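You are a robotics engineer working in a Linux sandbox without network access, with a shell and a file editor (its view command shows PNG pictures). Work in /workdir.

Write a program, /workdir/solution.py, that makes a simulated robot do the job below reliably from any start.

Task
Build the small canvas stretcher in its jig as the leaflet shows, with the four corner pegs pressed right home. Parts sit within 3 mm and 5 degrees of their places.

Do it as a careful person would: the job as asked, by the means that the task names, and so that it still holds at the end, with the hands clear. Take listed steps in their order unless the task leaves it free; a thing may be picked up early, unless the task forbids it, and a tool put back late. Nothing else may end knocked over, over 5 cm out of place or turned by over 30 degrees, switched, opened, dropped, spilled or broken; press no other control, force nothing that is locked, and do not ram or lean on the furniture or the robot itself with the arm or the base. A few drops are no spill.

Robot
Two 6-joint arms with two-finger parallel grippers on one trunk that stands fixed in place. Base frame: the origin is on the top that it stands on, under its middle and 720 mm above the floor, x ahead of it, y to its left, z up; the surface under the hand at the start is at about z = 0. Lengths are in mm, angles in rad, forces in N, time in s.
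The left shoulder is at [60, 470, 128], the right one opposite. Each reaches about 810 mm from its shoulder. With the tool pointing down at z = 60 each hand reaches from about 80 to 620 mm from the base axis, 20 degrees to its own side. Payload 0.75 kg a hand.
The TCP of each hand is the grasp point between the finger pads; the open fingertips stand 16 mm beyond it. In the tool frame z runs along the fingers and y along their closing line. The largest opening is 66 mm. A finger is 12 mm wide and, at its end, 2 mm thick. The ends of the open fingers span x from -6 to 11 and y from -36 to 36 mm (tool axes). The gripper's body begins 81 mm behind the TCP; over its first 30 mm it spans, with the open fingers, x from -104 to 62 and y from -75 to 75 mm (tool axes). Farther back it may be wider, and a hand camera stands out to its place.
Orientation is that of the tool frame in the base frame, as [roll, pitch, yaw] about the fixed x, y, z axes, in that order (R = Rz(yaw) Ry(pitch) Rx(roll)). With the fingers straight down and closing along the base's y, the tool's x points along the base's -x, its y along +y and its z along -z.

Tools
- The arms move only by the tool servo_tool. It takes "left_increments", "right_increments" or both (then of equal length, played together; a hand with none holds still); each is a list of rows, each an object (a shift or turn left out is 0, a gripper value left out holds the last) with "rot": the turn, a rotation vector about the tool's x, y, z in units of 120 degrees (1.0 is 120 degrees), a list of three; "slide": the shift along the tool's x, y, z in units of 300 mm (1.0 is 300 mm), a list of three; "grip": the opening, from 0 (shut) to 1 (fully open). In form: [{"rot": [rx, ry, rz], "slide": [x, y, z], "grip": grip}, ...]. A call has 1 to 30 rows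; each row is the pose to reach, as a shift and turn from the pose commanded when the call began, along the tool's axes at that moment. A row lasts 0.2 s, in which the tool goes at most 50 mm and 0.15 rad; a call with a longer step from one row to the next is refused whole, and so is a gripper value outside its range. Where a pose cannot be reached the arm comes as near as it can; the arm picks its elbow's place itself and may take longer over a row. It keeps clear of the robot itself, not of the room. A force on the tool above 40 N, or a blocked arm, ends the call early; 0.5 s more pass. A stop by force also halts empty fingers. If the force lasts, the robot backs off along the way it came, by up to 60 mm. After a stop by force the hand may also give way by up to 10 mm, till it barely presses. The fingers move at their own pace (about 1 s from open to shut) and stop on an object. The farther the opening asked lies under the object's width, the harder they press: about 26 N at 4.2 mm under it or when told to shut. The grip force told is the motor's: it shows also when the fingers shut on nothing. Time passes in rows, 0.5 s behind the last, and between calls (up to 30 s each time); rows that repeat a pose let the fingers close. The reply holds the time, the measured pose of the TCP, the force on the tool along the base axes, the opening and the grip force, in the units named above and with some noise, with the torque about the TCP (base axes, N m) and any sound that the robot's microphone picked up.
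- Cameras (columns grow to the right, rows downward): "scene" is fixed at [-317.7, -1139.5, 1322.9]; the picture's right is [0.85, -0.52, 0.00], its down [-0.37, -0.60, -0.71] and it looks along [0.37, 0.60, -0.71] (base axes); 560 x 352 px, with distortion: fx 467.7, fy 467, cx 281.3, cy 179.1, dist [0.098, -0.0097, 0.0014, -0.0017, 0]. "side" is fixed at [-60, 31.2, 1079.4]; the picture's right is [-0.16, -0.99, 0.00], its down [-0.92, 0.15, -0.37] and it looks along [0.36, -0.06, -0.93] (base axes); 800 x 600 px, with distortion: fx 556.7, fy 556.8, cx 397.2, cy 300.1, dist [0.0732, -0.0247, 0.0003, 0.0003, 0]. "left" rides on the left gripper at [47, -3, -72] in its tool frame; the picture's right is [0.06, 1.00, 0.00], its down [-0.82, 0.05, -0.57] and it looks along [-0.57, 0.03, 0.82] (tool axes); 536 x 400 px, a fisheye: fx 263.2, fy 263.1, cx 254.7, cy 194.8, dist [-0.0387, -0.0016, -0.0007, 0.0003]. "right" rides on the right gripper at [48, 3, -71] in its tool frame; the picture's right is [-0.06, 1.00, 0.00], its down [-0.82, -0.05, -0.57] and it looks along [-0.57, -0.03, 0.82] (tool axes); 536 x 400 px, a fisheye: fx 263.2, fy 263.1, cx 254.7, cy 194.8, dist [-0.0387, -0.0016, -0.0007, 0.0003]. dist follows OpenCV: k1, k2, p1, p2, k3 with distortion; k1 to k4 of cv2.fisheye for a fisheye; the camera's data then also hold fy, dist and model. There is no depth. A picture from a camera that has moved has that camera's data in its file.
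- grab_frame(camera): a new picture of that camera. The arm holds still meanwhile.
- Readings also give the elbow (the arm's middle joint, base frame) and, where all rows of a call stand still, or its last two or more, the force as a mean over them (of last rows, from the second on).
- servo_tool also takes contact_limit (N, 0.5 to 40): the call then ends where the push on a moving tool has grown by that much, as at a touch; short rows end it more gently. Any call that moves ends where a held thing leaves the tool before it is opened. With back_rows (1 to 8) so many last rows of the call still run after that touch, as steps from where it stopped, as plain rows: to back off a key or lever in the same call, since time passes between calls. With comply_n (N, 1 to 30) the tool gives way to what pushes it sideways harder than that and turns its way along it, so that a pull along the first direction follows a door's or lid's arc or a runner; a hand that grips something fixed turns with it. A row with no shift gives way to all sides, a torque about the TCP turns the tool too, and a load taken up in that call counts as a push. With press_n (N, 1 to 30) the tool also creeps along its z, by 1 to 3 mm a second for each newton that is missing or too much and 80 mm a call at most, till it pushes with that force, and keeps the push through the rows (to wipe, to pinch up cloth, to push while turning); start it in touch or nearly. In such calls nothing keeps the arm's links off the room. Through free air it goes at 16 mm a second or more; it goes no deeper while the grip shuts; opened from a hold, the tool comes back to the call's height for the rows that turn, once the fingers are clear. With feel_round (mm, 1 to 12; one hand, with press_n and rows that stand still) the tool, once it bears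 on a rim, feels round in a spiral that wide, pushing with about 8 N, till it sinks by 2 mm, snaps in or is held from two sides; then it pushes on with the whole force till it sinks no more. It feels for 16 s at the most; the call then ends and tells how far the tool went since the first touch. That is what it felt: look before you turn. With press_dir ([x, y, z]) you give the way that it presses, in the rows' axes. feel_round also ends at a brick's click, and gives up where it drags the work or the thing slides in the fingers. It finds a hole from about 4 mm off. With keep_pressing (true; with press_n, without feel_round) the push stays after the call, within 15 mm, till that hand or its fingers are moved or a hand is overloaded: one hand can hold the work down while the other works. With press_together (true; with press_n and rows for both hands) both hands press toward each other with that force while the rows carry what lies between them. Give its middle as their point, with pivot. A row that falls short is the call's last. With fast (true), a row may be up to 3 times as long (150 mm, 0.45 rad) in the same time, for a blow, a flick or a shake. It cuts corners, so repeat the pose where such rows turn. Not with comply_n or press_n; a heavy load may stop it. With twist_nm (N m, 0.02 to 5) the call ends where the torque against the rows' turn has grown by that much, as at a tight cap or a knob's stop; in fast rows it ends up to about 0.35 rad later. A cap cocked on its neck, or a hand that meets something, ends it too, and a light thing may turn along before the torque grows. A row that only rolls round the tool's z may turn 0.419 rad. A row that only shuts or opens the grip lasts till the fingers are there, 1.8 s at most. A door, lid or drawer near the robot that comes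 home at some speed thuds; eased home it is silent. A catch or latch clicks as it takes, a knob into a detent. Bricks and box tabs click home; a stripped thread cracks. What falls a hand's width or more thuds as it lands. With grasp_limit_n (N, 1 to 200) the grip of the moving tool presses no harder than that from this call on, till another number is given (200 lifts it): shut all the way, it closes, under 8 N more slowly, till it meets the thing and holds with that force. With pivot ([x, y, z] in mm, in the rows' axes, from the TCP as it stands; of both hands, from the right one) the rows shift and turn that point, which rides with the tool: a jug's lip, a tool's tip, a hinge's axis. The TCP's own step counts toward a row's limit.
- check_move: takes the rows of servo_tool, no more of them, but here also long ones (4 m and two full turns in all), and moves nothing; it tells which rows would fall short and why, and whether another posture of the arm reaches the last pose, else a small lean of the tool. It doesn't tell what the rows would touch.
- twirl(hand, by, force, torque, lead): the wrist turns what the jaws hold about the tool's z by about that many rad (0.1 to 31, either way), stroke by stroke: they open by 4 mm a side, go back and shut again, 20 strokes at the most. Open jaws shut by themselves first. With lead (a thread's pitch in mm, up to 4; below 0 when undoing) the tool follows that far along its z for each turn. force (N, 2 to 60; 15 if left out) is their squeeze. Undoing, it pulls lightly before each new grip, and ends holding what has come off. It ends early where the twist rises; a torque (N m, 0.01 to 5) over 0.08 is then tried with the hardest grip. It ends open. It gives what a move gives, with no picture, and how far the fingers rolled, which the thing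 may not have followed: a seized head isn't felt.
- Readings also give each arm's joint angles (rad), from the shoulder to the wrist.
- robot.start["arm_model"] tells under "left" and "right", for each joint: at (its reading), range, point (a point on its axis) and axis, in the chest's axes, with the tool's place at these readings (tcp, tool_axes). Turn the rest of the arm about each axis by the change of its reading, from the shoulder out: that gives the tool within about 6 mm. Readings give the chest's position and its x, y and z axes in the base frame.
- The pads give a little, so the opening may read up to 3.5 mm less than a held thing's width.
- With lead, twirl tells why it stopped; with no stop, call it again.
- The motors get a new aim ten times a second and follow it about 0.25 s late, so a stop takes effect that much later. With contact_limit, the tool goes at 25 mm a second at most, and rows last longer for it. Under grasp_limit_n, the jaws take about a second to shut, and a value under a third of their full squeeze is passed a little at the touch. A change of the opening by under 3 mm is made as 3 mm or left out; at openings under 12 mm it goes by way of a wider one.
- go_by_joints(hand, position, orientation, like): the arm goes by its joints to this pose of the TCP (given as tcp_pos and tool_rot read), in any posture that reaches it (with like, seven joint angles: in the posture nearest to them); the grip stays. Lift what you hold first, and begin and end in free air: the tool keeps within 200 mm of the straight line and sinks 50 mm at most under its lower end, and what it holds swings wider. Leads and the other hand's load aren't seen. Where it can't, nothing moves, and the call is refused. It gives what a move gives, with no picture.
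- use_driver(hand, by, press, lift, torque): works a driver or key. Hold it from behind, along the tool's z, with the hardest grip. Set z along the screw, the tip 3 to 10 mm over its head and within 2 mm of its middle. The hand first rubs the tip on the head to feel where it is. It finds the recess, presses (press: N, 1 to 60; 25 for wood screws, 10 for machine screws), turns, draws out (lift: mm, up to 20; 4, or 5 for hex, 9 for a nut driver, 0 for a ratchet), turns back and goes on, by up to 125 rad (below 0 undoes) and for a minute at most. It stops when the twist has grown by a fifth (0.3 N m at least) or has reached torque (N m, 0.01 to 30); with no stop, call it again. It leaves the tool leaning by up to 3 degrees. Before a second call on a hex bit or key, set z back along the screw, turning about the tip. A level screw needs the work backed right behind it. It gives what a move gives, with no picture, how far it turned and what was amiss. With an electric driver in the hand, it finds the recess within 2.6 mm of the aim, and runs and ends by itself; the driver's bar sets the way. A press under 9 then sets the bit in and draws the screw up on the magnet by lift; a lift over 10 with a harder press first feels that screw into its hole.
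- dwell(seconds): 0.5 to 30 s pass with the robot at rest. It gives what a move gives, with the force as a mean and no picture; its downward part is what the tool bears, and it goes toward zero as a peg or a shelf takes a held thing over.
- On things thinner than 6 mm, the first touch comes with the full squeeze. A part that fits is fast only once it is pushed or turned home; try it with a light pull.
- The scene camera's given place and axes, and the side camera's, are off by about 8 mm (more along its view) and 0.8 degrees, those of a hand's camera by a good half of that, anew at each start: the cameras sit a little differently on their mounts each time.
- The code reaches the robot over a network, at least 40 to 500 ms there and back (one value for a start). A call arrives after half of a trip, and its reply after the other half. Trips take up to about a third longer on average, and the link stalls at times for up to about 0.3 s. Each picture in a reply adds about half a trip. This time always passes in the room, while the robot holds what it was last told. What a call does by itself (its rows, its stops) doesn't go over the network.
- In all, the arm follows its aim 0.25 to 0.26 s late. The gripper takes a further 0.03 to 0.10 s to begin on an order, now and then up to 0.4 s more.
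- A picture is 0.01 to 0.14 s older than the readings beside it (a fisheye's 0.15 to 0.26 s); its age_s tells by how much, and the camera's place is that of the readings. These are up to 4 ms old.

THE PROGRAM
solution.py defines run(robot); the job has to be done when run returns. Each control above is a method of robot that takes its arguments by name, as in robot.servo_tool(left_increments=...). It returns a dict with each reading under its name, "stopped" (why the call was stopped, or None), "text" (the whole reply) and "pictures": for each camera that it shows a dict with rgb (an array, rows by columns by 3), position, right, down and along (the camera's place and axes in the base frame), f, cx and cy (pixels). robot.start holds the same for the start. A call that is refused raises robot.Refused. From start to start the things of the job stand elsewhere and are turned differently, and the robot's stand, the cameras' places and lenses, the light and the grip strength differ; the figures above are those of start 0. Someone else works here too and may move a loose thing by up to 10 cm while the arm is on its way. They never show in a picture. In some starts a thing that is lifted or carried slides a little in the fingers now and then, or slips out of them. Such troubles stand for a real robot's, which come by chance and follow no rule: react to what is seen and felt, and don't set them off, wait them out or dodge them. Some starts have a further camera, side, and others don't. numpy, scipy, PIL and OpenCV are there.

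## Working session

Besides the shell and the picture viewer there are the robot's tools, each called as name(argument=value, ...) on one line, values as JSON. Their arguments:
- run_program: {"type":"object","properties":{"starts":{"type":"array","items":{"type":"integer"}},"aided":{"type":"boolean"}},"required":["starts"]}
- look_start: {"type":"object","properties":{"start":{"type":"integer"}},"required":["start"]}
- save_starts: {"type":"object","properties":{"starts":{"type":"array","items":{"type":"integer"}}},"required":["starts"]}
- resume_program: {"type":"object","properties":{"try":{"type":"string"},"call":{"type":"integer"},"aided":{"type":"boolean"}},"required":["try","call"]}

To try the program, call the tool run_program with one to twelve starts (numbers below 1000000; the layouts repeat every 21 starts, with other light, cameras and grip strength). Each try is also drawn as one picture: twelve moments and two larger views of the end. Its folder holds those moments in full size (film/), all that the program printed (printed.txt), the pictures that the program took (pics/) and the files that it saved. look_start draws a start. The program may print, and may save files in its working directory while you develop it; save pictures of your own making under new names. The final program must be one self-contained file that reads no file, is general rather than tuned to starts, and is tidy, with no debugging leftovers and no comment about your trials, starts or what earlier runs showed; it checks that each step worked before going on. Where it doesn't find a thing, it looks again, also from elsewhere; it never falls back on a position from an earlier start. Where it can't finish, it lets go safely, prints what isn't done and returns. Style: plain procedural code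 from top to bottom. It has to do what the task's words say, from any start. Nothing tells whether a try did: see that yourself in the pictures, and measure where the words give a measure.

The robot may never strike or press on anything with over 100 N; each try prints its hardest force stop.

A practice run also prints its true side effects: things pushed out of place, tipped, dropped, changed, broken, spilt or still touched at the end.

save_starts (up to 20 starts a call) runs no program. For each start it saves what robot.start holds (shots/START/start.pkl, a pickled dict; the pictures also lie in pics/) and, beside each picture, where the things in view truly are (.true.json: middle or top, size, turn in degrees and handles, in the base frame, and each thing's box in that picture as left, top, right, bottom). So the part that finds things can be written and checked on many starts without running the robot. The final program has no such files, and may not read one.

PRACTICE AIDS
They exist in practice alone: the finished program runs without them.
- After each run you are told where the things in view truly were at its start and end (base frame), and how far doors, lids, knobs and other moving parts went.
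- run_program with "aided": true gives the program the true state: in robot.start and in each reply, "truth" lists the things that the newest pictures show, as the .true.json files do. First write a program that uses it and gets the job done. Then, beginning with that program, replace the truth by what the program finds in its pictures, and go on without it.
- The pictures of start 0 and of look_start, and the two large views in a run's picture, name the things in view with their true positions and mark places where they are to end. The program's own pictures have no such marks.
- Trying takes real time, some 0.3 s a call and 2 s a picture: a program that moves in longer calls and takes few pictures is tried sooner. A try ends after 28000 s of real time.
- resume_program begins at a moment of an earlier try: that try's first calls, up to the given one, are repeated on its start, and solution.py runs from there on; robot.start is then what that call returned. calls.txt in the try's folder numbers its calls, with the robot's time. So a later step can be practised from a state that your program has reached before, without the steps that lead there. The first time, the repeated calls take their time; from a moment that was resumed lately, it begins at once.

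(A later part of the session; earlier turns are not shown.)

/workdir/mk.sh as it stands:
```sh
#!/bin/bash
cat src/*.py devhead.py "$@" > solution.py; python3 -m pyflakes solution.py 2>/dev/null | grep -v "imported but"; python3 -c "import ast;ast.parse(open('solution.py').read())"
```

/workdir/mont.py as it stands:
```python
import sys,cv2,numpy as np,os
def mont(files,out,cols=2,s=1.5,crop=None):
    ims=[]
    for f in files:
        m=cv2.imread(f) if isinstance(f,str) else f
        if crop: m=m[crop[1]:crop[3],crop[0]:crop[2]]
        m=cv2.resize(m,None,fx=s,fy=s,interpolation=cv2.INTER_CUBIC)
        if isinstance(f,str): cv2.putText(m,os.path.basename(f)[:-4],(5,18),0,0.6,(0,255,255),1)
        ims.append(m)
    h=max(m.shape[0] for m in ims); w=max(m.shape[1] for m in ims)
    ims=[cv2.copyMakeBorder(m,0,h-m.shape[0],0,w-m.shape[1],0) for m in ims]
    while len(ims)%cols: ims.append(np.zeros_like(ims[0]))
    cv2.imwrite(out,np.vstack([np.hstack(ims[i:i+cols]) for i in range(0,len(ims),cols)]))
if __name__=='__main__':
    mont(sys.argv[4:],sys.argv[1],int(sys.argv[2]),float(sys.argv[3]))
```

run_program(starts=[80,81,82,83,84,85,87,88,89,90,91,92])

```text
start 80: the program ran to its end; ended at 1747 s after 829 calls; force stops 0; side effects: none; picture: runs/039_start80/film.png
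truly, at the start (base frame, mm): long stretcher bar middle [300.0, 212.0, 17.0], turned 0.0 degrees; short stretcher bar middle [310.0, 350.0, 17.0], turned -2.0 degrees; long stretcher bar middle [387.0, 281.0, 17.0], turned 2.0 degrees; short stretcher bar middle [328.0, -212.0, 17.0], turned 0.0 degrees; cross bar middle [342.0, 439.0, 9.0], turned -15.0 degrees; small mitred brace middle [227.0, -431.0, 6.0], turned 96.0 degrees; small mitred brace middle [111.0, -32.0, 6.0], turned 77.0 degrees; small mitred brace middle [324.0, -322.0, 6.0], turned -88.0 degrees; small mitred brace middle [367.0, -333.0, 6.0], turned 90.0 degrees; corner peg middle [417.0, -246.0, 5.0], turned -113.0 degrees; corner peg middle [488.0, -278.0, 5.0], turned 168.0 degrees; corner peg middle [581.0, -294.0, 5.0], turned -151.0 degrees; corner peg middle [362.0, -486.0, 5.0], turned 164.0 degrees; peg block middle [433.0, -335.0, 9.0], turned -90.0 degrees; leaflet middle [596.0, 0.0, 133.0], turned -90.0 degrees
truly, at the end (base frame, mm): long stretcher bar middle [433.0, 0.0, 29.0], turned 90.0 degrees; short stretcher bar middle [328.0, 135.0, 29.0], turned 180.0 degrees; long stretcher bar middle [223.0, 0.0, 29.0], turned -90.0 degrees; short stretcher bar middle [328.0, -135.0, 29.0], turned 180.0 degrees; cross bar middle [328.0, 0.0, 21.0], turned 180.0 degrees; small mitred brace middle [404.0, 104.0, 36.0], turned -45.0 degrees; small mitred brace middle [253.0, 104.0, 36.0], turned 45.0 degrees; small mitred brace middle [253.0, -105.0, 36.0], turned 135.0 degrees; small mitred brace middle [403.0, -105.0, 36.0], turned -135.0 degrees; corner peg middle [433.0, -135.0, 30.0], turned -12.0 degrees; corner peg middle [223.0, 135.0, 30.0], turned -121.0 degrees; corner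 peg middle [223.0, -135.0, 30.0], turned 174.0 degrees; corner peg middle [433.0, 135.0, 30.0], turned -115.0 degrees; green paint pot middle [323.0, 541.0, 28.0], turned -90.0 degrees; orange paint pot middle [243.0, 541.0, 28.0], turned -90.0 degrees; red paint pot middle [323.0, 613.0, 28.0], turned -90.0 degrees
Setback: a short bar is not where it was
The stretcher is built.

start 81: the program ran to its end; ended at 1389 s after 775 calls; force stops 0; side effects: none; picture: runs/039_start81/film.png
truly, at the start (base frame, mm): long stretcher bar middle [290.0, 219.0, 17.0], turned -1.0 degrees; short stretcher bar middle [324.0, 477.0, 17.0], turned -177.0 degrees; long stretcher bar middle [298.0, 299.0, 17.0], turned -6.0 degrees; short stretcher bar middle [332.0, -215.0, 17.0], turned 0.0 degrees; cross bar middle [346.0, 382.0, 9.0], turned 6.0 degrees; small mitred brace middle [77.0, -216.0, 6.0], turned -75.0 degrees; small mitred brace middle [302.0, -479.0, 6.0], turned -17.0 degrees; small mitred brace middle [233.0, -345.0, 6.0], turned -110.0 degrees; small mitred brace middle [597.0, -384.0, 6.0], turned 34.0 degrees; corner peg middle [514.0, -174.0, 5.0], turned 171.0 degrees; corner peg middle [317.0, -271.0, 5.0], turned 137.0 degrees; corner peg middle [319.0, -332.0, 5.0], turned 111.0 degrees; corner peg middle [380.0, -322.0, 5.0], turned -137.0 degrees; peg block middle [433.0, -335.0, 9.0], turned -90.0 degrees; leaflet middle [595.0, 95.0, 133.0], turned -91.0 degrees
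truly, at the end (base frame, mm): long stretcher bar middle [433.0, 0.0, 29.0], turned 90.0 degrees; short stretcher bar middle [328.0, 135.0, 29.0], turned 0.0 degrees; long stretcher bar middle [223.0, 0.0, 29.0], turned -90.0 degrees; short stretcher bar middle [328.0, -134.0, 29.0], turned -180.0 degrees; cross bar middle [328.0, 0.0, 21.0], turned -180.0 degrees; small mitred brace middle [403.0, -104.0, 36.0], turned -135.0 degrees; small mitred brace middle [253.0, -105.0, 36.0], turned 135.0 degrees; small mitred brace middle [253.0, 106.0, 36.0], turned 45.0 degrees; small mitred brace middle [403.0, 105.0, 36.0], turned -45.0 degrees; corner peg middle [433.0, -135.0, 30.0], turned 114.0 degrees; corner peg middle [433.0, 135.0, 30.0], turned -9.0 degrees; corner peg middle [223.0, -135.0, 30.0], turned 113.0 degrees; green paint pot middle [323.0, 541.0, 28.0], turned -90.0 degrees; orange paint pot middle [243.0, 541.0, 28.0], turned -90.0 degrees; red paint pot middle [323.0, 613.0, 28.0], turned -90.0 degrees; oil bottle middle [403.0, 613.0, 37.0], turned -90.0 degrees
The stretcher is built.

start 82: the program ran to its end; ended at 1477 s after 753 calls; force stops 0; side effects: none; picture: runs/039_start82/film.png
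truly, at the start (base frame, mm): long stretcher bar middle [321.0, 113.0, 17.0], turned -2.0 degrees; short stretcher bar middle [340.0, 236.0, 17.0], turned -5.0 degrees; long stretcher bar middle [305.0, 176.0, 17.0], turned -179.0 degrees; short stretcher bar middle [318.0, -305.0, 17.0], turned 0.0 degrees; cross bar middle [242.0, 340.0, 9.0], turned 24.0 degrees; small mitred brace middle [74.0, -294.0, 6.0], turned 42.0 degrees; small mitred brace middle [265.0, -472.0, 6.0], turned 85.0 degrees; small mitred brace middle [208.0, -439.0, 6.0], turned -89.0 degrees; small mitred brace middle [341.0, -416.0, 6.0], turned 106.0 degrees; corner peg middle [501.0, -348.0, 5.0], turned -31.0 degrees; corner peg middle [578.0, -391.0, 5.0], turned 138.0 degrees; corner peg middle [526.0, -447.0, 5.0], turned -14.0 degrees; corner peg middle [383.0, -539.0, 5.0], turned -163.0 degrees; oil bottle middle [403.0, 513.0, 37.0], turned -90.0 degrees; green paint pot middle [323.0, 441.0, 28.0], turned -90.0 degrees; red paint pot middle [323.0, 513.0, 28.0], turned -90.0 degrees
truly, at the end (base frame, mm): long stretcher bar middle [433.0, -100.0, 29.0], turned 90.0 degrees; short stretcher bar middle [328.0, 35.0, 29.0], turned 180.0 degrees; long stretcher bar middle [223.0, -100.0, 29.0], turned 90.0 degrees; short stretcher bar middle [328.0, -235.0, 29.0], turned -180.0 degrees; cross bar middle [328.0, -100.0, 21.0], turned 180.0 degrees; small mitred brace middle [253.0, 6.0, 36.0], turned 45.0 degrees; small mitred brace middle [403.0, -205.0, 36.0], turned -135.0 degrees; small mitred brace middle [403.0, 4.0, 36.0], turned -45.0 degrees; small mitred brace middle [253.0, -205.0, 36.0], turned 135.0 degrees; corner peg middle [433.0, -235.0, 30.0], turned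 -175.0 degrees; corner peg middle [433.0, 35.0, 30.0], turned -165.0 degrees; corner peg middle [223.0, 35.0, 30.0], turned 180.0 degrees; corner peg middle [223.0, -235.0, 30.0], turned 61.0 degrees; green paint pot middle [323.0, 441.0, 28.0], turned -90.0 degrees; red paint pot middle [323.0, 513.0, 28.0], turned -90.0 degrees; oil bottle middle [403.0, 513.0, 37.0], turned -90.0 degrees
The stretcher is built.

start 83: the program ran to its end; ended at 1751 s after 1005 calls; force stops 1, the hardest at 40 N; side effects: none; picture: runs/039_start83/film.png
truly, at the start (base frame, mm): long stretcher bar middle [314.0, 216.0, 17.0], turned -1.0 degrees; short stretcher bar middle [386.0, 354.0, 17.0], turned 179.0 degrees; long stretcher bar middle [344.0, 270.0, 17.0], turned 1.0 degrees; short stretcher bar middle [339.0, -456.0, 17.0], turned 179.0 degrees; cross bar middle [285.0, 474.0, 9.0], turned -5.0 degrees; small mitred brace middle [113.0, -179.0, 6.0], turned -146.0 degrees; small mitred brace middle [136.0, -326.0, 6.0], turned 83.0 degrees; small mitred brace middle [238.0, -322.0, 6.0], turned -74.0 degrees; small mitred brace middle [338.0, -285.0, 6.0], turned 109.0 degrees; corner peg middle [560.0, -316.0, 5.0], turned 171.0 degrees; corner peg middle [521.0, -280.0, 5.0], turned -176.0 degrees; corner peg middle [404.0, -367.0, 5.0], turned -8.0 degrees; corner peg middle [514.0, -435.0, 5.0], turned -108.0 degrees; green paint pot middle [323.0, 541.0, 28.0], turned -90.0 degrees; oil bottle middle [403.0, 613.0, 37.0], turned -90.0 degrees; red paint pot middle [323.0, 613.0, 28.0], turned -90.0 degrees
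truly, at the end (base frame, mm): long stretcher bar middle [433.0, 0.0, 29.0], turned -90.0 degrees; short stretcher bar middle [328.0, 135.0, 29.0], turned 0.0 degrees; long stretcher bar middle [223.0, 0.0, 29.0], turned -90.0 degrees; short stretcher bar middle [328.0, -135.0, 29.0], turned 0.0 degrees; cross bar middle [328.0, 0.0, 21.0], turned 180.0 degrees; small mitred brace middle [403.0, -105.0, 36.0], turned -135.0 degrees; small mitred brace middle [404.0, 104.0, 36.0], turned -45.0 degrees; small mitred brace middle [253.0, 105.0, 36.0], turned 45.0 degrees; small mitred brace middle [253.0, -104.0, 36.0], turned 135.0 degrees; corner peg middle [223.0, -135.0, 30.0], turned 46.0 degrees; corner peg middle [223.0, 135.0, 30.0], turned -113.0 degrees; corner peg middle [433.0, -135.0, 30.0], turned 72.0 degrees; corner peg middle [433.0, 135.0, 30.0], turned -29.0 degrees; green paint pot middle [323.0, 541.0, 28.0], turned -90.0 degrees; orange paint pot middle [243.0, 541.0, 28.0], turned -90.0 degrees; red paint pot middle [323.0, 613.0, 28.0], turned -90.0 degrees
Setback: a corner peg is not where it was
Setback: stopped in row 1 (right hand): the force on the tool passed its limit at 40 N (the readings are from after the stop); the commanded pose is now the measured one
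Setback: a corner peg is not where it was
Setback: no way was found to take a corner peg
Setback: no way was found to take a corner peg
The stretcher is built.

start 84: the program ran to its end; ended at 1547 s after 823 calls; force stops 0; side effects: none; picture: runs/039_start84/film.png
truly, at the start (base frame, mm): long stretcher bar middle [310.0, 165.0, 17.0], turned 2.0 degrees; short stretcher bar middle [366.0, 280.0, 17.0], turned -1.0 degrees; long stretcher bar middle [314.0, 225.0, 17.0], turned 3.0 degrees; short stretcher bar middle [324.0, -264.0, 17.0], turned 7.0 degrees; cross bar middle [346.0, 344.0, 9.0], turned 177.0 degrees; small mitred brace middle [83.0, -262.0, 6.0], turned 141.0 degrees; small mitred brace middle [230.0, -424.0, 6.0], turned 112.0 degrees; small mitred brace middle [299.0, -389.0, 6.0], turned -89.0 degrees; small mitred brace middle [363.0, -403.0, 6.0], turned 91.0 degrees; corner peg middle [487.0, -279.0, 5.0], turned -119.0 degrees; corner peg middle [604.0, -276.0, 5.0], turned 166.0 degrees; corner peg middle [549.0, -361.0, 5.0], turned 164.0 degrees; corner peg middle [540.0, -427.0, 5.0], turned 55.0 degrees; green paint pot middle [323.0, 491.0, 28.0], turned -90.0 degrees; oil bottle middle [403.0, 563.0, 37.0], turned -90.0 degrees; red paint pot middle [323.0, 563.0, 28.0], turned -90.0 degrees
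truly, at the end (base frame, mm): long stretcher bar middle [433.0, -50.0, 29.0], turned 90.0 degrees; short stretcher bar middle [328.0, 85.0, 29.0], turned 180.0 degrees; long stretcher bar middle [223.0, -50.0, 29.0], turned -90.0 degrees; short stretcher bar middle [328.0, -185.0, 29.0], turned 180.0 degrees; cross bar middle [328.0, -50.0, 21.0], turned 0.0 degrees; small mitred brace middle [403.0, -155.0, 36.0], turned -135.0 degrees; small mitred brace middle [403.0, 54.0, 36.0], turned -45.0 degrees; small mitred brace middle [253.0, 55.0, 36.0], turned 45.0 degrees; small mitred brace middle [254.0, -155.0, 36.0], turned 135.0 degrees; corner peg middle [433.0, 85.0, 30.0], turned -28.0 degrees; corner peg middle [433.0, -185.0, 30.0], turned -153.0 degrees; corner peg middle [223.0, 85.0, 30.0], turned -139.0 degrees; corner peg middle [223.0, -185.0, 30.0], turned 143.0 degrees; green paint pot middle [323.0, 491.0, 28.0], turned -90.0 degrees; orange paint pot middle [243.0, 491.0, 28.0], turned -90.0 degrees; red paint pot middle [323.0, 563.0, 28.0], turned -90.0 degrees
Setback: stopped in row 9 (right hand): the held thing left the tool; the commanded pose is now the measured one
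The stretcher is built.

start 85: the program ran to its end; ended at 1772 s after 839 calls; force stops 0; side effects: none; picture: runs/039_start85/film.png
truly, at the start (base frame, mm): long stretcher bar middle [306.0, 221.0, 17.0], turned -2.0 degrees; short stretcher bar middle [425.0, 319.0, 17.0], turned 1.0 degrees; long stretcher bar middle [328.0, 273.0, 17.0], turned 0.0 degrees; short stretcher bar middle [142.0, -204.0, 17.0], turned 173.0 degrees; cross bar middle [393.0, 415.0, 9.0], turned 157.0 degrees; small mitred brace middle [48.0, -313.0, 6.0], turned 180.0 degrees; small mitred brace middle [184.0, -353.0, 6.0], turned 68.0 degrees; small mitred brace middle [293.0, -367.0, 6.0], turned -99.0 degrees; small mitred brace middle [621.0, -319.0, 6.0], turned -125.0 degrees; corner peg middle [490.0, -250.0, 5.0], turned 98.0 degrees; corner peg middle [496.0, -292.0, 5.0], turned 124.0 degrees; corner peg middle [364.0, -303.0, 5.0], turned -22.0 degrees; corner peg middle [516.0, -398.0, 5.0], turned 98.0 degrees; peg block middle [411.0, -296.0, 9.0], turned -101.0 degrees; leaflet middle [597.0, 1.0, 133.0], turned -90.0 degrees
truly, at the end (base frame, mm): long stretcher bar middle [223.0, 0.0, 29.0], turned -90.0 degrees; short stretcher bar middle [328.0, 134.0, 29.0], turned 180.0 degrees; long stretcher bar middle [433.0, 0.0, 29.0], turned -90.0 degrees; short stretcher bar middle [328.0, -135.0, 29.0], turned 0.0 degrees; cross bar middle [328.0, 0.0, 21.0], turned 0.0 degrees; small mitred brace middle [403.0, 104.0, 36.0], turned -45.0 degrees; small mitred brace middle [403.0, -105.0, 36.0], turned -135.0 degrees; small mitred brace middle [253.0, -105.0, 36.0], turned 135.0 degrees; small mitred brace middle [254.0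, 105.0, 36.0], turned 45.0 degrees; corner peg middle [433.0, -135.0, 30.0], turned 128.0 degrees; corner peg middle [223.0, -135.0, 30.0], turned 154.0 degrees; corner peg middle [433.0, 135.0, 30.0], turned -144.0 degrees; corner peg middle [223.0, 135.0, 30.0], turned 135.0 degrees; green paint pot middle [323.0, 541.0, 28.0], turned -90.0 degrees; orange paint pot middle [243.0, 541.0, 28.0], turned -90.0 degrees; red paint pot middle [323.0, 613.0, 28.0], turned -90.0 degrees
The stretcher is built.

start 87: the program ran to its end; ended at 1353 s after 759 calls; force stops 0; side effects: none; picture: runs/039_start87/film.png
truly, at the start (base frame, mm): long stretcher bar middle [323.0, 213.0, 17.0], turned -4.0 degrees; short stretcher bar middle [240.0, 360.0, 17.0], turned 0.0 degrees; long stretcher bar middle [367.0, 284.0, 17.0], turned 1.0 degrees; short stretcher bar middle [137.0, -48.0, 17.0], turned -79.0 degrees; cross bar middle [252.0, 426.0, 9.0], turned 9.0 degrees; small mitred brace middle [432.0, -467.0, 6.0], turned -159.0 degrees; small mitred brace middle [132.0, -257.0, 6.0], turned 117.0 degrees; small mitred brace middle [290.0, -283.0, 6.0], turned -96.0 degrees; small mitred brace middle [362.0, -311.0, 6.0], turned 91.0 degrees; corner peg middle [459.0, -213.0, 5.0], turned -165.0 degrees; corner peg middle [502.0, -296.0, 5.0], turned 16.0 degrees; corner peg middle [524.0, -351.0, 5.0], turned 76.0 degrees; corner peg middle [418.0, -393.0, 24.0], turned -6.0 degrees; leaflet middle [593.0, -19.0, 133.0], turned -90.0 degrees; peg block middle [424.0, -334.0, 9.0], turned -96.0 degrees
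truly, at the end (base frame, mm): long stretcher bar middle [433.0, 0.0, 29.0], turned -90.0 degrees; short stretcher bar middle [328.0, -135.0, 29.0], turned 0.0 degrees; long stretcher bar middle [223.0, 0.0, 29.0], turned -90.0 degrees; short stretcher bar middle [328.0, 135.0, 29.0], turned 180.0 degrees; cross bar middle [328.0, 0.0, 21.0], turned 180.0 degrees; small mitred brace middle [403.0, -105.0, 36.0], turned -135.0 degrees; small mitred brace middle [253.0, -105.0, 36.0], turned 135.0 degrees; small mitred brace middle [253.0, 106.0, 36.0], turned 45.0 degrees; small mitred brace middle [403.0, 105.0, 36.0], turned -45.0 degrees; corner peg middle [223.0, -135.0, 30.0], turned 93.0 degrees; corner peg middle [433.0, 135.0, 30.0], turned -101.0 degrees; corner peg middle [223.0, 135.0, 30.0], turned -30.0 degrees; corner peg middle [433.0, -135.0, 30.0], turned 4.0 degrees; green paint pot middle [323.0, 541.0, 28.0], turned -90.0 degrees; orange paint pot middle [243.0, 541.0, 28.0], turned -90.0 degrees; red paint pot middle [323.0, 613.0, 28.0], turned -90.0 degrees
The stretcher is built.

start 88: the program ran to its end; ended at 1278 s after 695 calls; force stops 0; side effects: none; picture: runs/039_start88/film.png
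truly, at the start (base frame, mm): long stretcher bar middle [371.0, 215.0, 17.0], turned 1.0 degrees; short stretcher bar middle [383.0, 348.0, 17.0], turned 5.0 degrees; long stretcher bar middle [352.0, 281.0, 17.0], turned -2.0 degrees; short stretcher bar middle [328.0, -212.0, 17.0], turned 0.0 degrees; cross bar middle [367.0, 443.0, 9.0], turned 169.0 degrees; small mitred brace middle [123.0, -247.0, 6.0], turned -132.0 degrees; small mitred brace middle [211.0, -351.0, 6.0], turned 91.0 degrees; small mitred brace middle [287.0, -337.0, 6.0], turned -68.0 degrees; small mitred brace middle [368.0, -334.0, 6.0], turned 90.0 degrees; corner peg middle [397.0, -180.0, 5.0], turned -116.0 degrees; corner peg middle [427.0, -314.0, 24.0], turned -6.0 degrees; corner peg middle [423.0, -354.0, 24.0], turned -6.0 degrees; corner peg middle [354.0, -456.0, 5.0], turned -139.0 degrees; green paint pot middle [323.0, 541.0, 28.0], turned -90.0 degrees; oil bottle middle [403.0, 613.0, 37.0], turned -90.0 degrees; peg block middle [425.0, -334.0, 9.0], turned -96.0 degrees
truly, at the end (base frame, mm): long stretcher bar middle [433.0, 0.0, 29.0], turned -90.0 degrees; short stretcher bar middle [328.0, 135.0, 29.0], turned 180.0 degrees; long stretcher bar middle [223.0, 0.0, 29.0], turned -90.0 degrees; short stretcher bar middle [328.0, -135.0, 29.0], turned 180.0 degrees; cross bar middle [328.0, 0.0, 21.0], turned 0.0 degrees; small mitred brace middle [404.0, -105.0, 36.0], turned -135.0 degrees; small mitred brace middle [403.0, 104.0, 36.0], turned -45.0 degrees; small mitred brace middle [253.0, 105.0, 36.0], turned 45.0 degrees; small mitred brace middle [254.0, -105.0, 36.0], turned 135.0 degrees; corner peg middle [223.0, 135.0, 30.0], turned -97.0 degrees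; corner peg middle [223.0, -135.0, 30.0], turned 29.0 degrees; corner peg middle [433.0, -135.0, 30.0], turned 6.0 degrees; corner peg middle [433.0, 135.0, 30.0], turned -79.0 degrees; green paint pot middle [323.0, 541.0, 28.0], turned -90.0 degrees; orange paint pot middle [243.0, 541.0, 28.0], turned -90.0 degrees; red paint pot middle [323.0, 613.0, 28.0], turned -90.0 degrees
The stretcher is built.

start 89: the program ran to its end; ended at 1472 s after 771 calls; force stops 0; side effects: none; picture: runs/039_start89/film.png
truly, at the start (base frame, mm): long stretcher bar middle [312.0, 212.0, 17.0], turned 0.0 degrees; short stretcher bar middle [363.0, 333.0, 17.0], turned -6.0 degrees; long stretcher bar middle [288.0, 271.0, 17.0], turned 1.0 degrees; short stretcher bar middle [327.0, -222.0, 17.0], turned 0.0 degrees; cross bar middle [248.0, 404.0, 9.0], turned -177.0 degrees; small mitred brace middle [120.0, -336.0, 6.0], turned -177.0 degrees; small mitred brace middle [236.0, -431.0, 6.0], turned -97.0 degrees; small mitred brace middle [339.0, -337.0, 6.0], turned -102.0 degrees; small mitred brace middle [90.0, -230.0, 6.0], turned -110.0 degrees; corner peg middle [502.0, -307.0, 5.0], turned 127.0 degrees; corner peg middle [559.0, -267.0, 5.0], turned -164.0 degrees; corner peg middle [410.0, -397.0, 24.0], turned 4.0 degrees; corner peg middle [506.0, -473.0, 5.0], turned 66.0 degrees; green paint pot middle [323.0, 541.0, 28.0], turned -90.0 degrees; oil bottle middle [403.0, 613.0, 37.0], turned -90.0 degrees; red paint pot middle [323.0, 613.0, 28.0], turned -90.0 degrees
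truly, at the end (base frame, mm): long stretcher bar middle [223.0, 0.0, 29.0], turned -90.0 degrees; short stretcher bar middle [328.0, 135.0, 29.0], turned 180.0 degrees; long stretcher bar middle [433.0, 0.0, 29.0], turned 90.0 degrees; short stretcher bar middle [328.0, -135.0, 29.0], turned 180.0 degrees; cross bar middle [328.0, 0.0, 21.0], turned 0.0 degrees; small mitred brace middle [404.0, 105.0, 36.0], turned -45.0 degrees; small mitred brace middle [253.0, 105.0, 36.0], turned 45.0 degrees; small mitred brace middle [253.0, -105.0, 36.0], turned 135.0 degrees; small mitred brace middle [403.0, -105.0, 36.0], turned -135.0 degrees; corner peg middle [223.0, 135.0, 30.0], turned -31.0 degrees; corner peg middle [223.0, -135.0, 30.0], turned 96.0 degrees; corner peg middle [433.0, -135.0, 30.0], turned 30.0 degrees; corner peg middle [433.0, 135.0, 30.0], turned 15.0 degrees; green paint pot middle [323.0, 541.0, 28.0], turned -90.0 degrees; orange paint pot middle [243.0, 541.0, 28.0], turned -90.0 degrees; red paint pot middle [323.0, 613.0, 28.0], turned -90.0 degrees
Setback: a long bar is not where it was
The stretcher is built.

start 90: the program ran to its end; ended at 1383 s after 731 calls; force stops 0; side effects: none; picture: runs/039_start90/film.png
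truly, at the start (base frame, mm): long stretcher bar middle [334.0, 209.0, 17.0], turned -1.0 degrees; short stretcher bar middle [390.0, 347.0, 17.0], turned -1.0 degrees; long stretcher bar middle [242.0, 261.0, 17.0], turned 2.0 degrees; short stretcher bar middle [330.0, -223.0, 17.0], turned 0.0 degrees; cross bar middle [412.0, 434.0, 9.0], turned -161.0 degrees; small mitred brace middle [103.0, -266.0, 6.0], turned -29.0 degrees; small mitred brace middle [284.0, -339.0, 6.0], turned 113.0 degrees; small mitred brace middle [503.0, -465.0, 6.0], turned 162.0 degrees; small mitred brace middle [371.0, -349.0, 6.0], turned 88.0 degrees; corner peg middle [520.0, -309.0, 5.0], turned -167.0 degrees; corner peg middle [425.0, -314.0, 24.0], turned 5.0 degrees; corner peg middle [429.0, -354.0, 24.0], turned 5.0 degrees; corner peg middle [583.0, -271.0, 5.0], turned -157.0 degrees; peg block middle [427.0, -334.0, 9.0], turned -85.0 degrees; leaflet middle [596.0, 0.0, 133.0], turned -90.0 degrees
truly, at the end (base frame, mm): long stretcher bar middle [223.0, 0.0, 29.0], turned -90.0 degrees; short stretcher bar middle [328.0, 135.0, 29.0], turned 180.0 degrees; long stretcher bar middle [433.0, 0.0, 29.0], turned 90.0 degrees; short stretcher bar middle [328.0, -135.0, 29.0], turned 180.0 degrees; cross bar middle [328.0, 0.0, 21.0], turned 0.0 degrees; small mitred brace middle [254.0, 105.0, 36.0], turned 45.0 degrees; small mitred brace middle [404.0, 104.0, 36.0], turned -45.0 degrees; small mitred brace middle [403.0, -105.0, 36.0], turned -135.0 degrees; small mitred brace middle [254.0, -104.0, 36.0], turned 135.0 degrees; corner peg middle [433.0, 135.0, 30.0], turned -115.0 degrees; corner peg middle [433.0, -135.0, 30.0], turned 32.0 degrees; corner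 peg middle [223.0, -135.0, 30.0], turned 52.0 degrees; corner peg middle [223.0, 135.0, 30.0], turned -164.0 degrees; green paint pot middle [323.0, 541.0, 28.0], turned -90.0 degrees; orange paint pot middle [243.0, 541.0, 28.0], turned -90.0 degrees; red paint pot middle [323.0, 613.0, 28.0], turned -90.0 degrees
The stretcher is built.

start 91: the program ran to its end; ended at 1601 s after 773 calls; force stops 0; side effects: none; picture: runs/039_start91/film.png
truly, at the start (base frame, mm): long stretcher bar middle [285.0, 218.0, 17.0], turned 1.0 degrees; short stretcher bar middle [303.0, 473.0, 17.0], turned 3.0 degrees; long stretcher bar middle [305.0, 278.0, 17.0], turned 2.0 degrees; short stretcher bar middle [348.0, -208.0, 17.0], turned 4.0 degrees; cross bar middle [432.0, 357.0, 9.0], turned -168.0 degrees; small mitred brace middle [66.0, -160.0, 6.0], turned -115.0 degrees; small mitred brace middle [253.0, -376.0, 6.0], turned 97.0 degrees; small mitred brace middle [315.0, -363.0, 6.0], turned -90.0 degrees; small mitred brace middle [364.0, -334.0, 6.0], turned 94.0 degrees; corner peg middle [471.0, -280.0, 5.0], turned -11.0 degrees; corner peg middle [587.0, -271.0, 5.0], turned 86.0 degrees; corner peg middle [404.0, -342.0, 5.0], turned 170.0 degrees; corner peg middle [531.0, -420.0, 5.0], turned 141.0 degrees; leaflet middle [597.0, -26.0, 133.0], turned -91.0 degrees; peg block middle [433.0, -335.0, 9.0], turned -90.0 degrees
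truly, at the end (base frame, mm): long stretcher bar middle [433.0, 0.0, 29.0], turned -90.0 degrees; short stretcher bar middle [328.0, 135.0, 29.0], turned 180.0 degrees; long stretcher bar middle [223.0, 0.0, 29.0], turned -90.0 degrees; short stretcher bar middle [328.0, -135.0, 29.0], turned 180.0 degrees; cross bar middle [328.0, 0.0, 21.0], turned 0.0 degrees; small mitred brace middle [403.0, -105.0, 36.0], turned -135.0 degrees; small mitred brace middle [404.0, 104.0, 36.0], turned -45.0 degrees; small mitred brace middle [253.0, 105.0, 36.0], turned 45.0 degrees; small mitred brace middle [253.0, -104.0, 36.0], turned 135.0 degrees; corner peg middle [223.0, 135.0, 30.0], turned -144.0 degrees; corner peg middle [433.0, -135.0, 30.0], turned 119.0 degrees; corner peg middle [223.0, -135.0, 30.0], turned -16.0 degrees; corner peg middle [433.0, 135.0, 30.0], turned -71.0 degrees; green paint pot middle [323.0, 541.0, 28.0], turned -90.0 degrees; orange paint pot middle [243.0, 541.0, 28.0], turned -90.0 degrees; red paint pot middle [323.0, 613.0, 28.0], turned -90.0 degrees
The stretcher is built.

start 92: the program ran to its end; ended at 1487 s after 812 calls; force stops 0; side effects: none; picture: runs/039_start92/film.png
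truly, at the start (base frame, mm): long stretcher bar middle [114.0, -59.0, 17.0], turned 105.0 degrees; short stretcher bar middle [497.0, 353.0, 17.0], turned -175.0 degrees; long stretcher bar middle [315.0, 264.0, 17.0], turned -4.0 degrees; short stretcher bar middle [350.0, -215.0, 17.0], turned 0.0 degrees; cross bar middle [262.0, 440.0, 9.0], turned 2.0 degrees; small mitred brace middle [449.0, -482.0, 6.0], turned -30.0 degrees; small mitred brace middle [248.0, -330.0, 6.0], turned 82.0 degrees; small mitred brace middle [331.0, -377.0, 6.0], turned -81.0 degrees; small mitred brace middle [57.0, -304.0, 6.0], turned 59.0 degrees; corner peg middle [446.0, -179.0, 5.0], turned -90.0 degrees; corner peg middle [480.0, -282.0, 5.0], turned 3.0 degrees; corner peg middle [573.0, -309.0, 5.0], turned -54.0 degrees; corner peg middle [606.0, -360.0, 5.0], turned -115.0 degrees; green paint pot middle [323.0, 541.0, 28.0], turned -90.0 degrees; oil bottle middle [403.0, 613.0, 37.0], turned -90.0 degrees; red paint pot middle [323.0, 613.0, 28.0], turned -90.0 degrees
truly, at the end (base frame, mm): long stretcher bar middle [433.0, 0.0, 29.0], turned 90.0 degrees; short stretcher bar middle [328.0, 135.0, 29.0], turned 0.0 degrees; long stretcher bar middle [223.0, 0.0, 29.0], turned -90.0 degrees; short stretcher bar middle [328.0, -135.0, 29.0], turned 180.0 degrees; cross bar middle [328.0, 0.0, 21.0], turned 180.0 degrees; small mitred brace middle [253.0, -105.0, 36.0], turned 135.0 degrees; small mitred brace middle [253.0, 106.0, 36.0], turned 45.0 degrees; small mitred brace middle [404.0, -105.0, 36.0], turned -135.0 degrees; small mitred brace middle [404.0, 105.0, 36.0], turned -45.0 degrees; corner peg middle [223.0, 135.0, 30.0], turned -98.0 degrees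; corner peg middle [433.0, 135.0, 30.0], turned -70.0 degrees; corner peg middle [223.0, -135.0, 30.0], turned 142.0 degrees; corner peg middle [433.0, -135.0, 30.0], turned 98.0 degrees; green paint pot middle [323.0, 541.0, 28.0], turned -90.0 degrees; orange paint pot middle [243.0, 541.0, 28.0], turned -90.0 degrees; red paint pot middle [323.0, 613.0, 28.0], turned -90.0 degrees
The stretcher is built.
```

View /workdir/runs/039_start83/film.png

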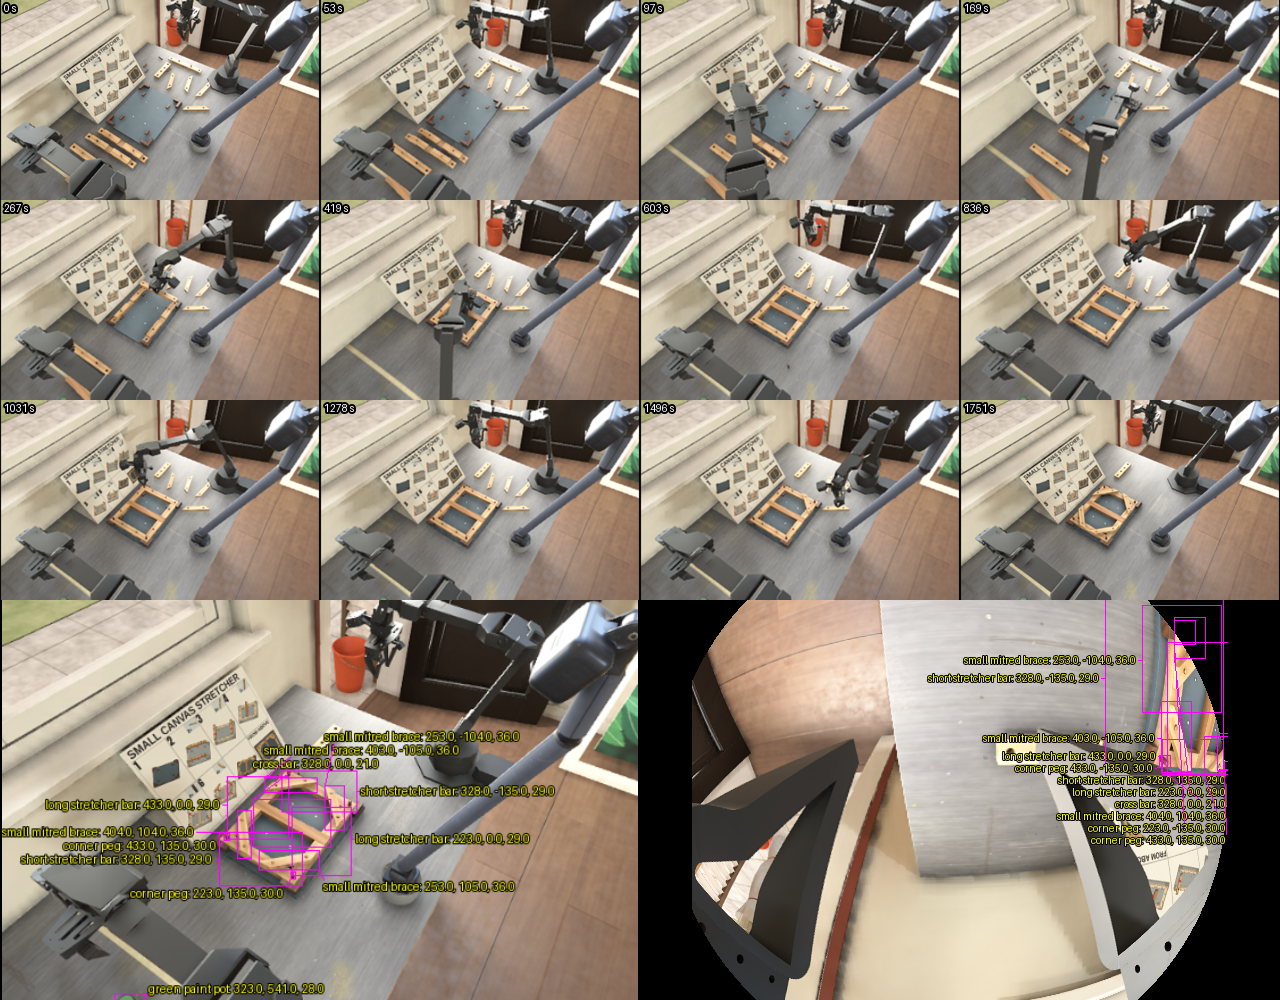

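```bash
cd /workdir; ls runs/039_start83 runs/039_start83/film; cat runs/039_start83/printed.txt; grep -n -i "stop\|go_by" runs/039_start83/calls.txt | cut -c1-200 | head -30; ls runs/039_start81/pics | sort -n | tail -40 | tr '\n' ' '
```

```text
runs/039_start83:
calls.txt
film
film.png
pics
printed.txt
solution.py

runs/039_start83/film:
00_0s.png
01_53s.png
02_97s.png
03_169s.png
04_267s.png
05_419s.png
06_603s.png
07_836s.png
08_1031s.png
09_1278s.png
10_1496s.png
11_1751s.png
Setback: a corner peg is not where it was
Setback: stopped in row 1 (right hand): the force on the tool passed its limit at 40 N (the readings are from after the stop); the commanded pose is now the measured one
Setback: a corner peg is not where it was
Setback: no way was found to take a corner peg
Setback: no way was found to take a corner peg
The stretcher is built.
4:4 2.0 s go_by_joints
6:6 3.7 s go_by_joints
258:258 457.6 s go_by_joints
261:261 461.4 s go_by_joints
581:581 1059.1 s go_by_joints
584:584 1063.8 s go_by_joints
626:626 1124.8 s go_by_joints
629:629 1128.5 s go_by_joints
668:668 1177.3 s go_by_joints
670:670 1179.0 s go_by_joints
706:706 1219.6 s go_by_joints
708:708 1221.3 s go_by_joints
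999:999 1743.5 s go_by_joints
1003:1003 1749.1 s go_by_joints
718_right.json 718_right.png 720_right.json 720_right.png 724_right.json 724_right.png 730_right.json 730_right.png 760_right.json 760_right.png 763_right.json 763_right.png 768_right.json 768_right.png 772_right.json 772_right.png 775_right.json 775_right.png 778_right.json 778_right.png 785_right.json 785_right.png 795_left.json 795_left.png 798_left.json 798_left.png 803_left.json 803_left.png 807_left.json 807_left.png 810_left.json 810_left.png 812_left.json 812_left.png 814_left.json 814_left.png 818_left.json 818_left.png 824_left.json 824_left.png 
```

```bash
cd /workdir; sed -n 535,590p runs/039_start83/calls.txt | cut -c1-160 | tr '\n' ';'; echo; python3 - <<'E'
import glob,os,json
run='039_start83'
calls=[int(l.split()[0]) for l in open(f'runs/{run}/calls.txt') if 'grab_frame' in l]
fs=[f for f in sorted(glob.glob(f'runs/{run}/pics/*.png'),key=lambda f:int(os.path.basename(f).split('_')[0])) if '/000_' not in f]
print(len(calls),len(fs))
for n,f in zip(calls,fs):
    if 530<n<760: print(n,os.path.basename(f),[round(x) for x in json.load(open(f[:-4]+'.json'))['position']])
E
```

```text
535 968.0 s grab_frame;536 968.3 s check_move;537 972.1 s servo_tool;538 972.1 s grab_frame;539 974.6 s servo_tool;540 977.6 s servo_tool;541 977.6 s grab_frame;542 980.1 s servo_tool;543 980.2 s grab_frame;544 983.3 s servo_tool;545 983.4 s grab_frame;546 986.5 s servo_tool;547 986.6 s grab_frame;548 989.7 s servo_tool;549 989.8 s grab_frame;550 992.3 s servo_tool;551 997.7 s servo_tool;552 998.7 s servo_tool;553 1000.0 s servo_tool;554 1002.2 s servo_tool;555 1004.2 s servo_tool;556 1005.7 s servo_tool;557 1005.8 s grab_frame;558 1008.4 s servo_tool;559 1011.4 s servo_tool;560 1014.0 s servo_tool;561 1017.9 s servo_tool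;562 1019.5 s servo_tool;563 1021.5 s servo_tool;564 1023.5 s servo_tool;565 1025.3 s servo_tool;566 1025.3 s grab_frame;567 1030.7 s check_move;568 1030.8 s check_move;569 1035.9 s check_move;570 1042.5 s servo_tool;571 1044.3 s servo_tool;572 1047.2 s servo_tool;573 1047.3 s grab_frame;574 1049.4 s servo_tool;575 1052.4 s servo_tool;576 1052.5 s grab_frame;577 1054.8 s servo_tool;578 1056.3 s servo_tool;579 1057.4 s servo_tool;580 1058.3 s servo_tool;581 1059.1 s go_by_joints;582 1060.2 s servo_tool;583 1063.0 s servo_tool;584 1063.8 s go_by_joints;585 1064.1 s check_move;586 1070.5 s servo_tool;587 1070.6 s check_move;588 1074.0 s servo_tool;589 1074.0 s grab_frame;590 1074.2 s check_move;
236 236
535 587_right.png [54, -82, 207]
538 590_right.png [395, -163, 203]
541 594_right.png [396, -164, 158]
543 596_right.png [396, -163, 149]
545 598_right.png [396, -163, 148]
547 600_right.png [398, -162, 148]
549 602_right.png [397, -162, 148]
557 610_right.png [398, -161, 185]
566 619_right.png [397, -162, 169]
573 627_right.png [650, -302, 154]
576 630_right.png [648, -304, 123]
589 643_left.png [249, 167, 332]
592 646_left.png [43, 280, 333]
595 649_left.png [255, 294, 322]
598 652_left.png [279, 450, 334]
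601 656_left.png [407, 330, 310]
606 661_right.png [246, -164, 332]
609 664_right.png [40, -281, 334]
612 667_right.png [253, -291, 323]
615 670_right.png [279, -448, 335]
618 673_right.png [405, -327, 312]
624 679_right.png [636, -301, 155]
632 687_right.png [478, -306, 152]
637 692_left.png [249, 168, 332]
640 696_left.png [43, 280, 334]
643 699_left.png [254, 294, 322]
646 702_left.png [278, 450, 333]
649 705_left.png [408, 330, 311]
654 710_right.png [245, -165, 332]
657 713_right.png [40, -280, 334]
660 716_right.png [253, -292, 323]
663 719_right.png [278, -448, 334]
666 722_right.png [406, -326, 311]
675 731_left.png [249, 167, 331]
678 734_left.png [43, 282, 333]
681 737_left.png [254, 294, 322]
684 740_left.png [279, 449, 334]
687 743_left.png [407, 330, 312]
692 748_right.png [247, -165, 332]
695 752_right.png [40, -280, 333]
698 755_right.png [253, -292, 323]
701 758_right.png [279, -448, 334]
704 761_right.png [406, -326, 311]
711 768_right.png [475, -300, 147]
714 771_right.png [477, -298, 150]
719 776_left.png [249, 166, 332]
722 779_left.png [44, 280, 333]
725 782_left.png [254, 294, 322]
728 785_left.png [279, 449, 333]
731 788_left.png [407, 331, 311]
736 793_right.png [247, -165, 332]
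739 796_right.png [40, -281, 334]
742 799_right.png [253, -293, 323]
745 802_right.png [280, -448, 334]
748 805_right.png [405, -327, 311]
755 813_right.png [655, -306, 154]
758 816_right.png [653, -306, 121]
```

```bash
cd /workdir; P=runs/039_start83/pics; python3 mont.py w/m.png 3 1.0 $P/627_right.png $P/630_right.png $P/679_right.png $P/687_right.png $P/768_right.png $P/771_right.png $P/813_right.png $P/816_right.png $P/673_right.png; cat $P/630_right.json | head -c 900
```

```text
{"position": [647.6, -304.1, 123.4], "right": [0.4923, -0.8699, -0.0305], "down": [-0.87, -0.4929, 0.0138], "along": [-0.0271, 0.0197, -0.9995], "f": 263.2, "cx": 254.7, "cy": 194.8, "fy": 263.1, "dist": [-0.0387, -0.0016, -0.0007, 0.0003], "model": "fisheye", "age_s": 0.239}
```

View /workdir/w/m.png

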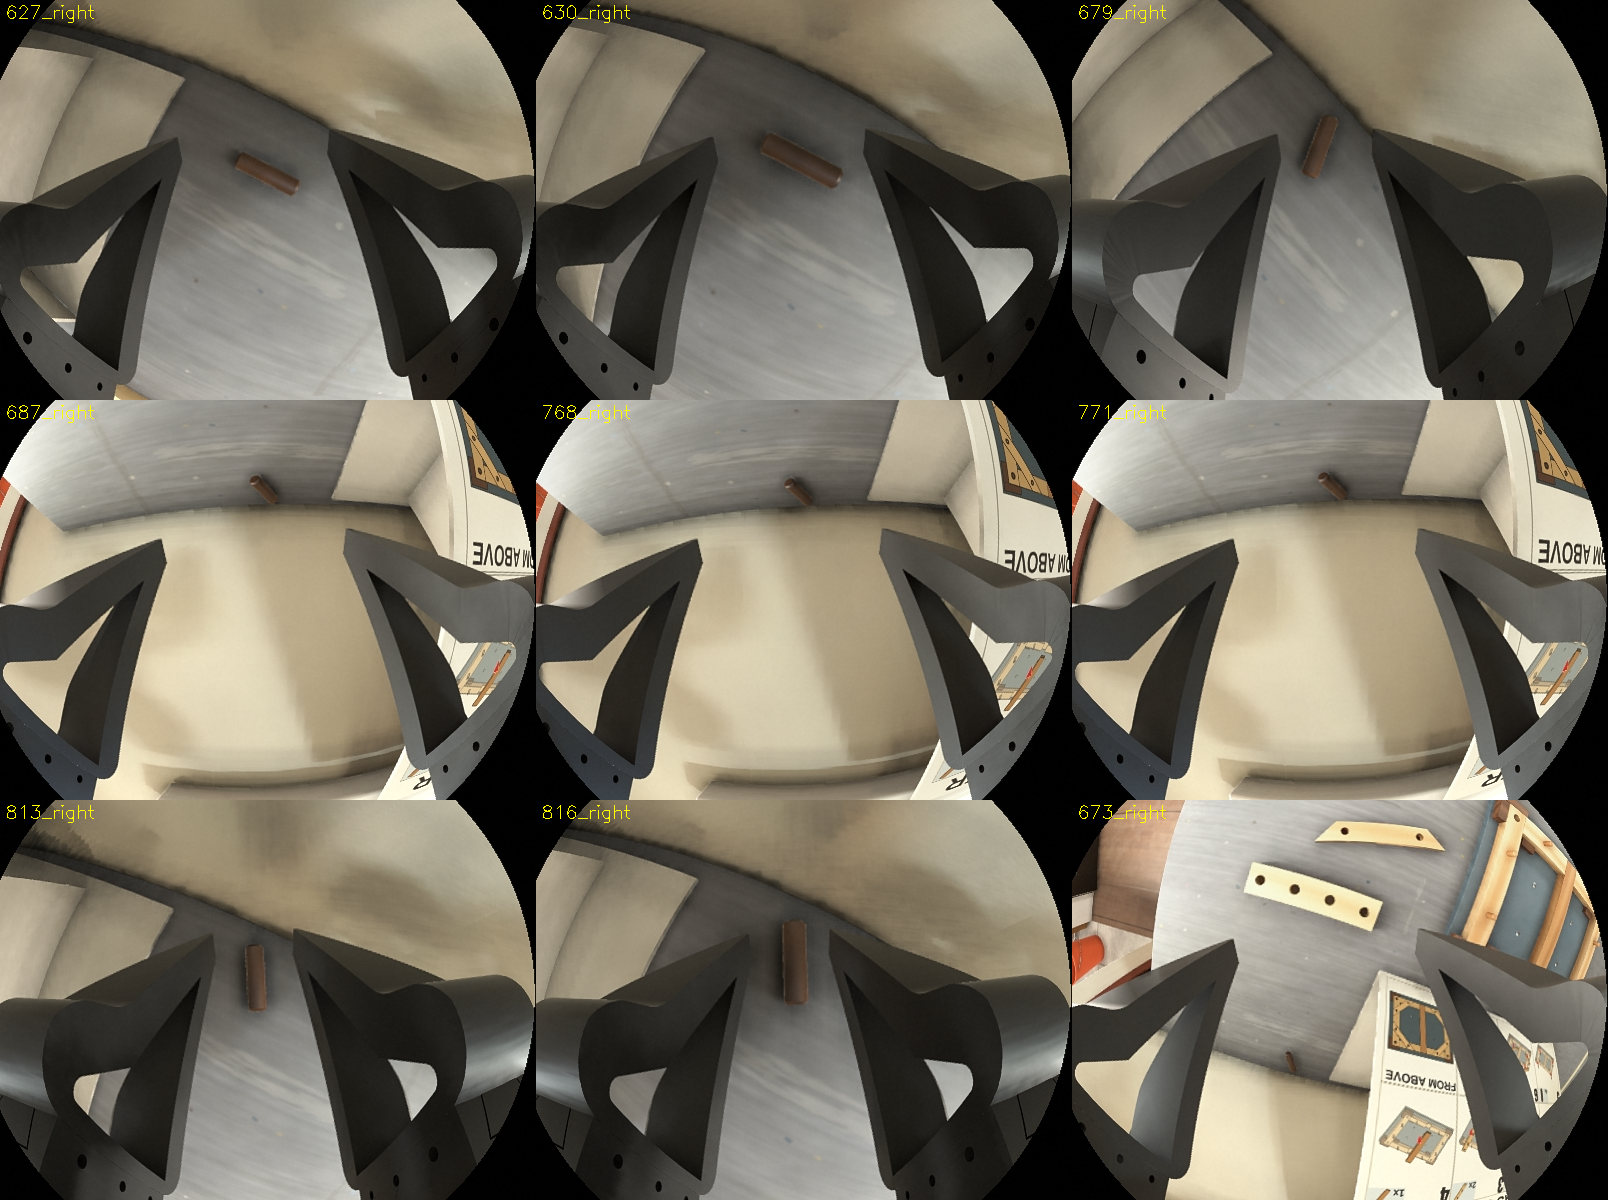

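```bash
cd /workdir; ./mk.sh
python3 mont.py w/m2.png 2 1.0 runs/039_start81/film/11_*.png runs/039_start81/pics/824_left.png
```

```text
(no output)
```

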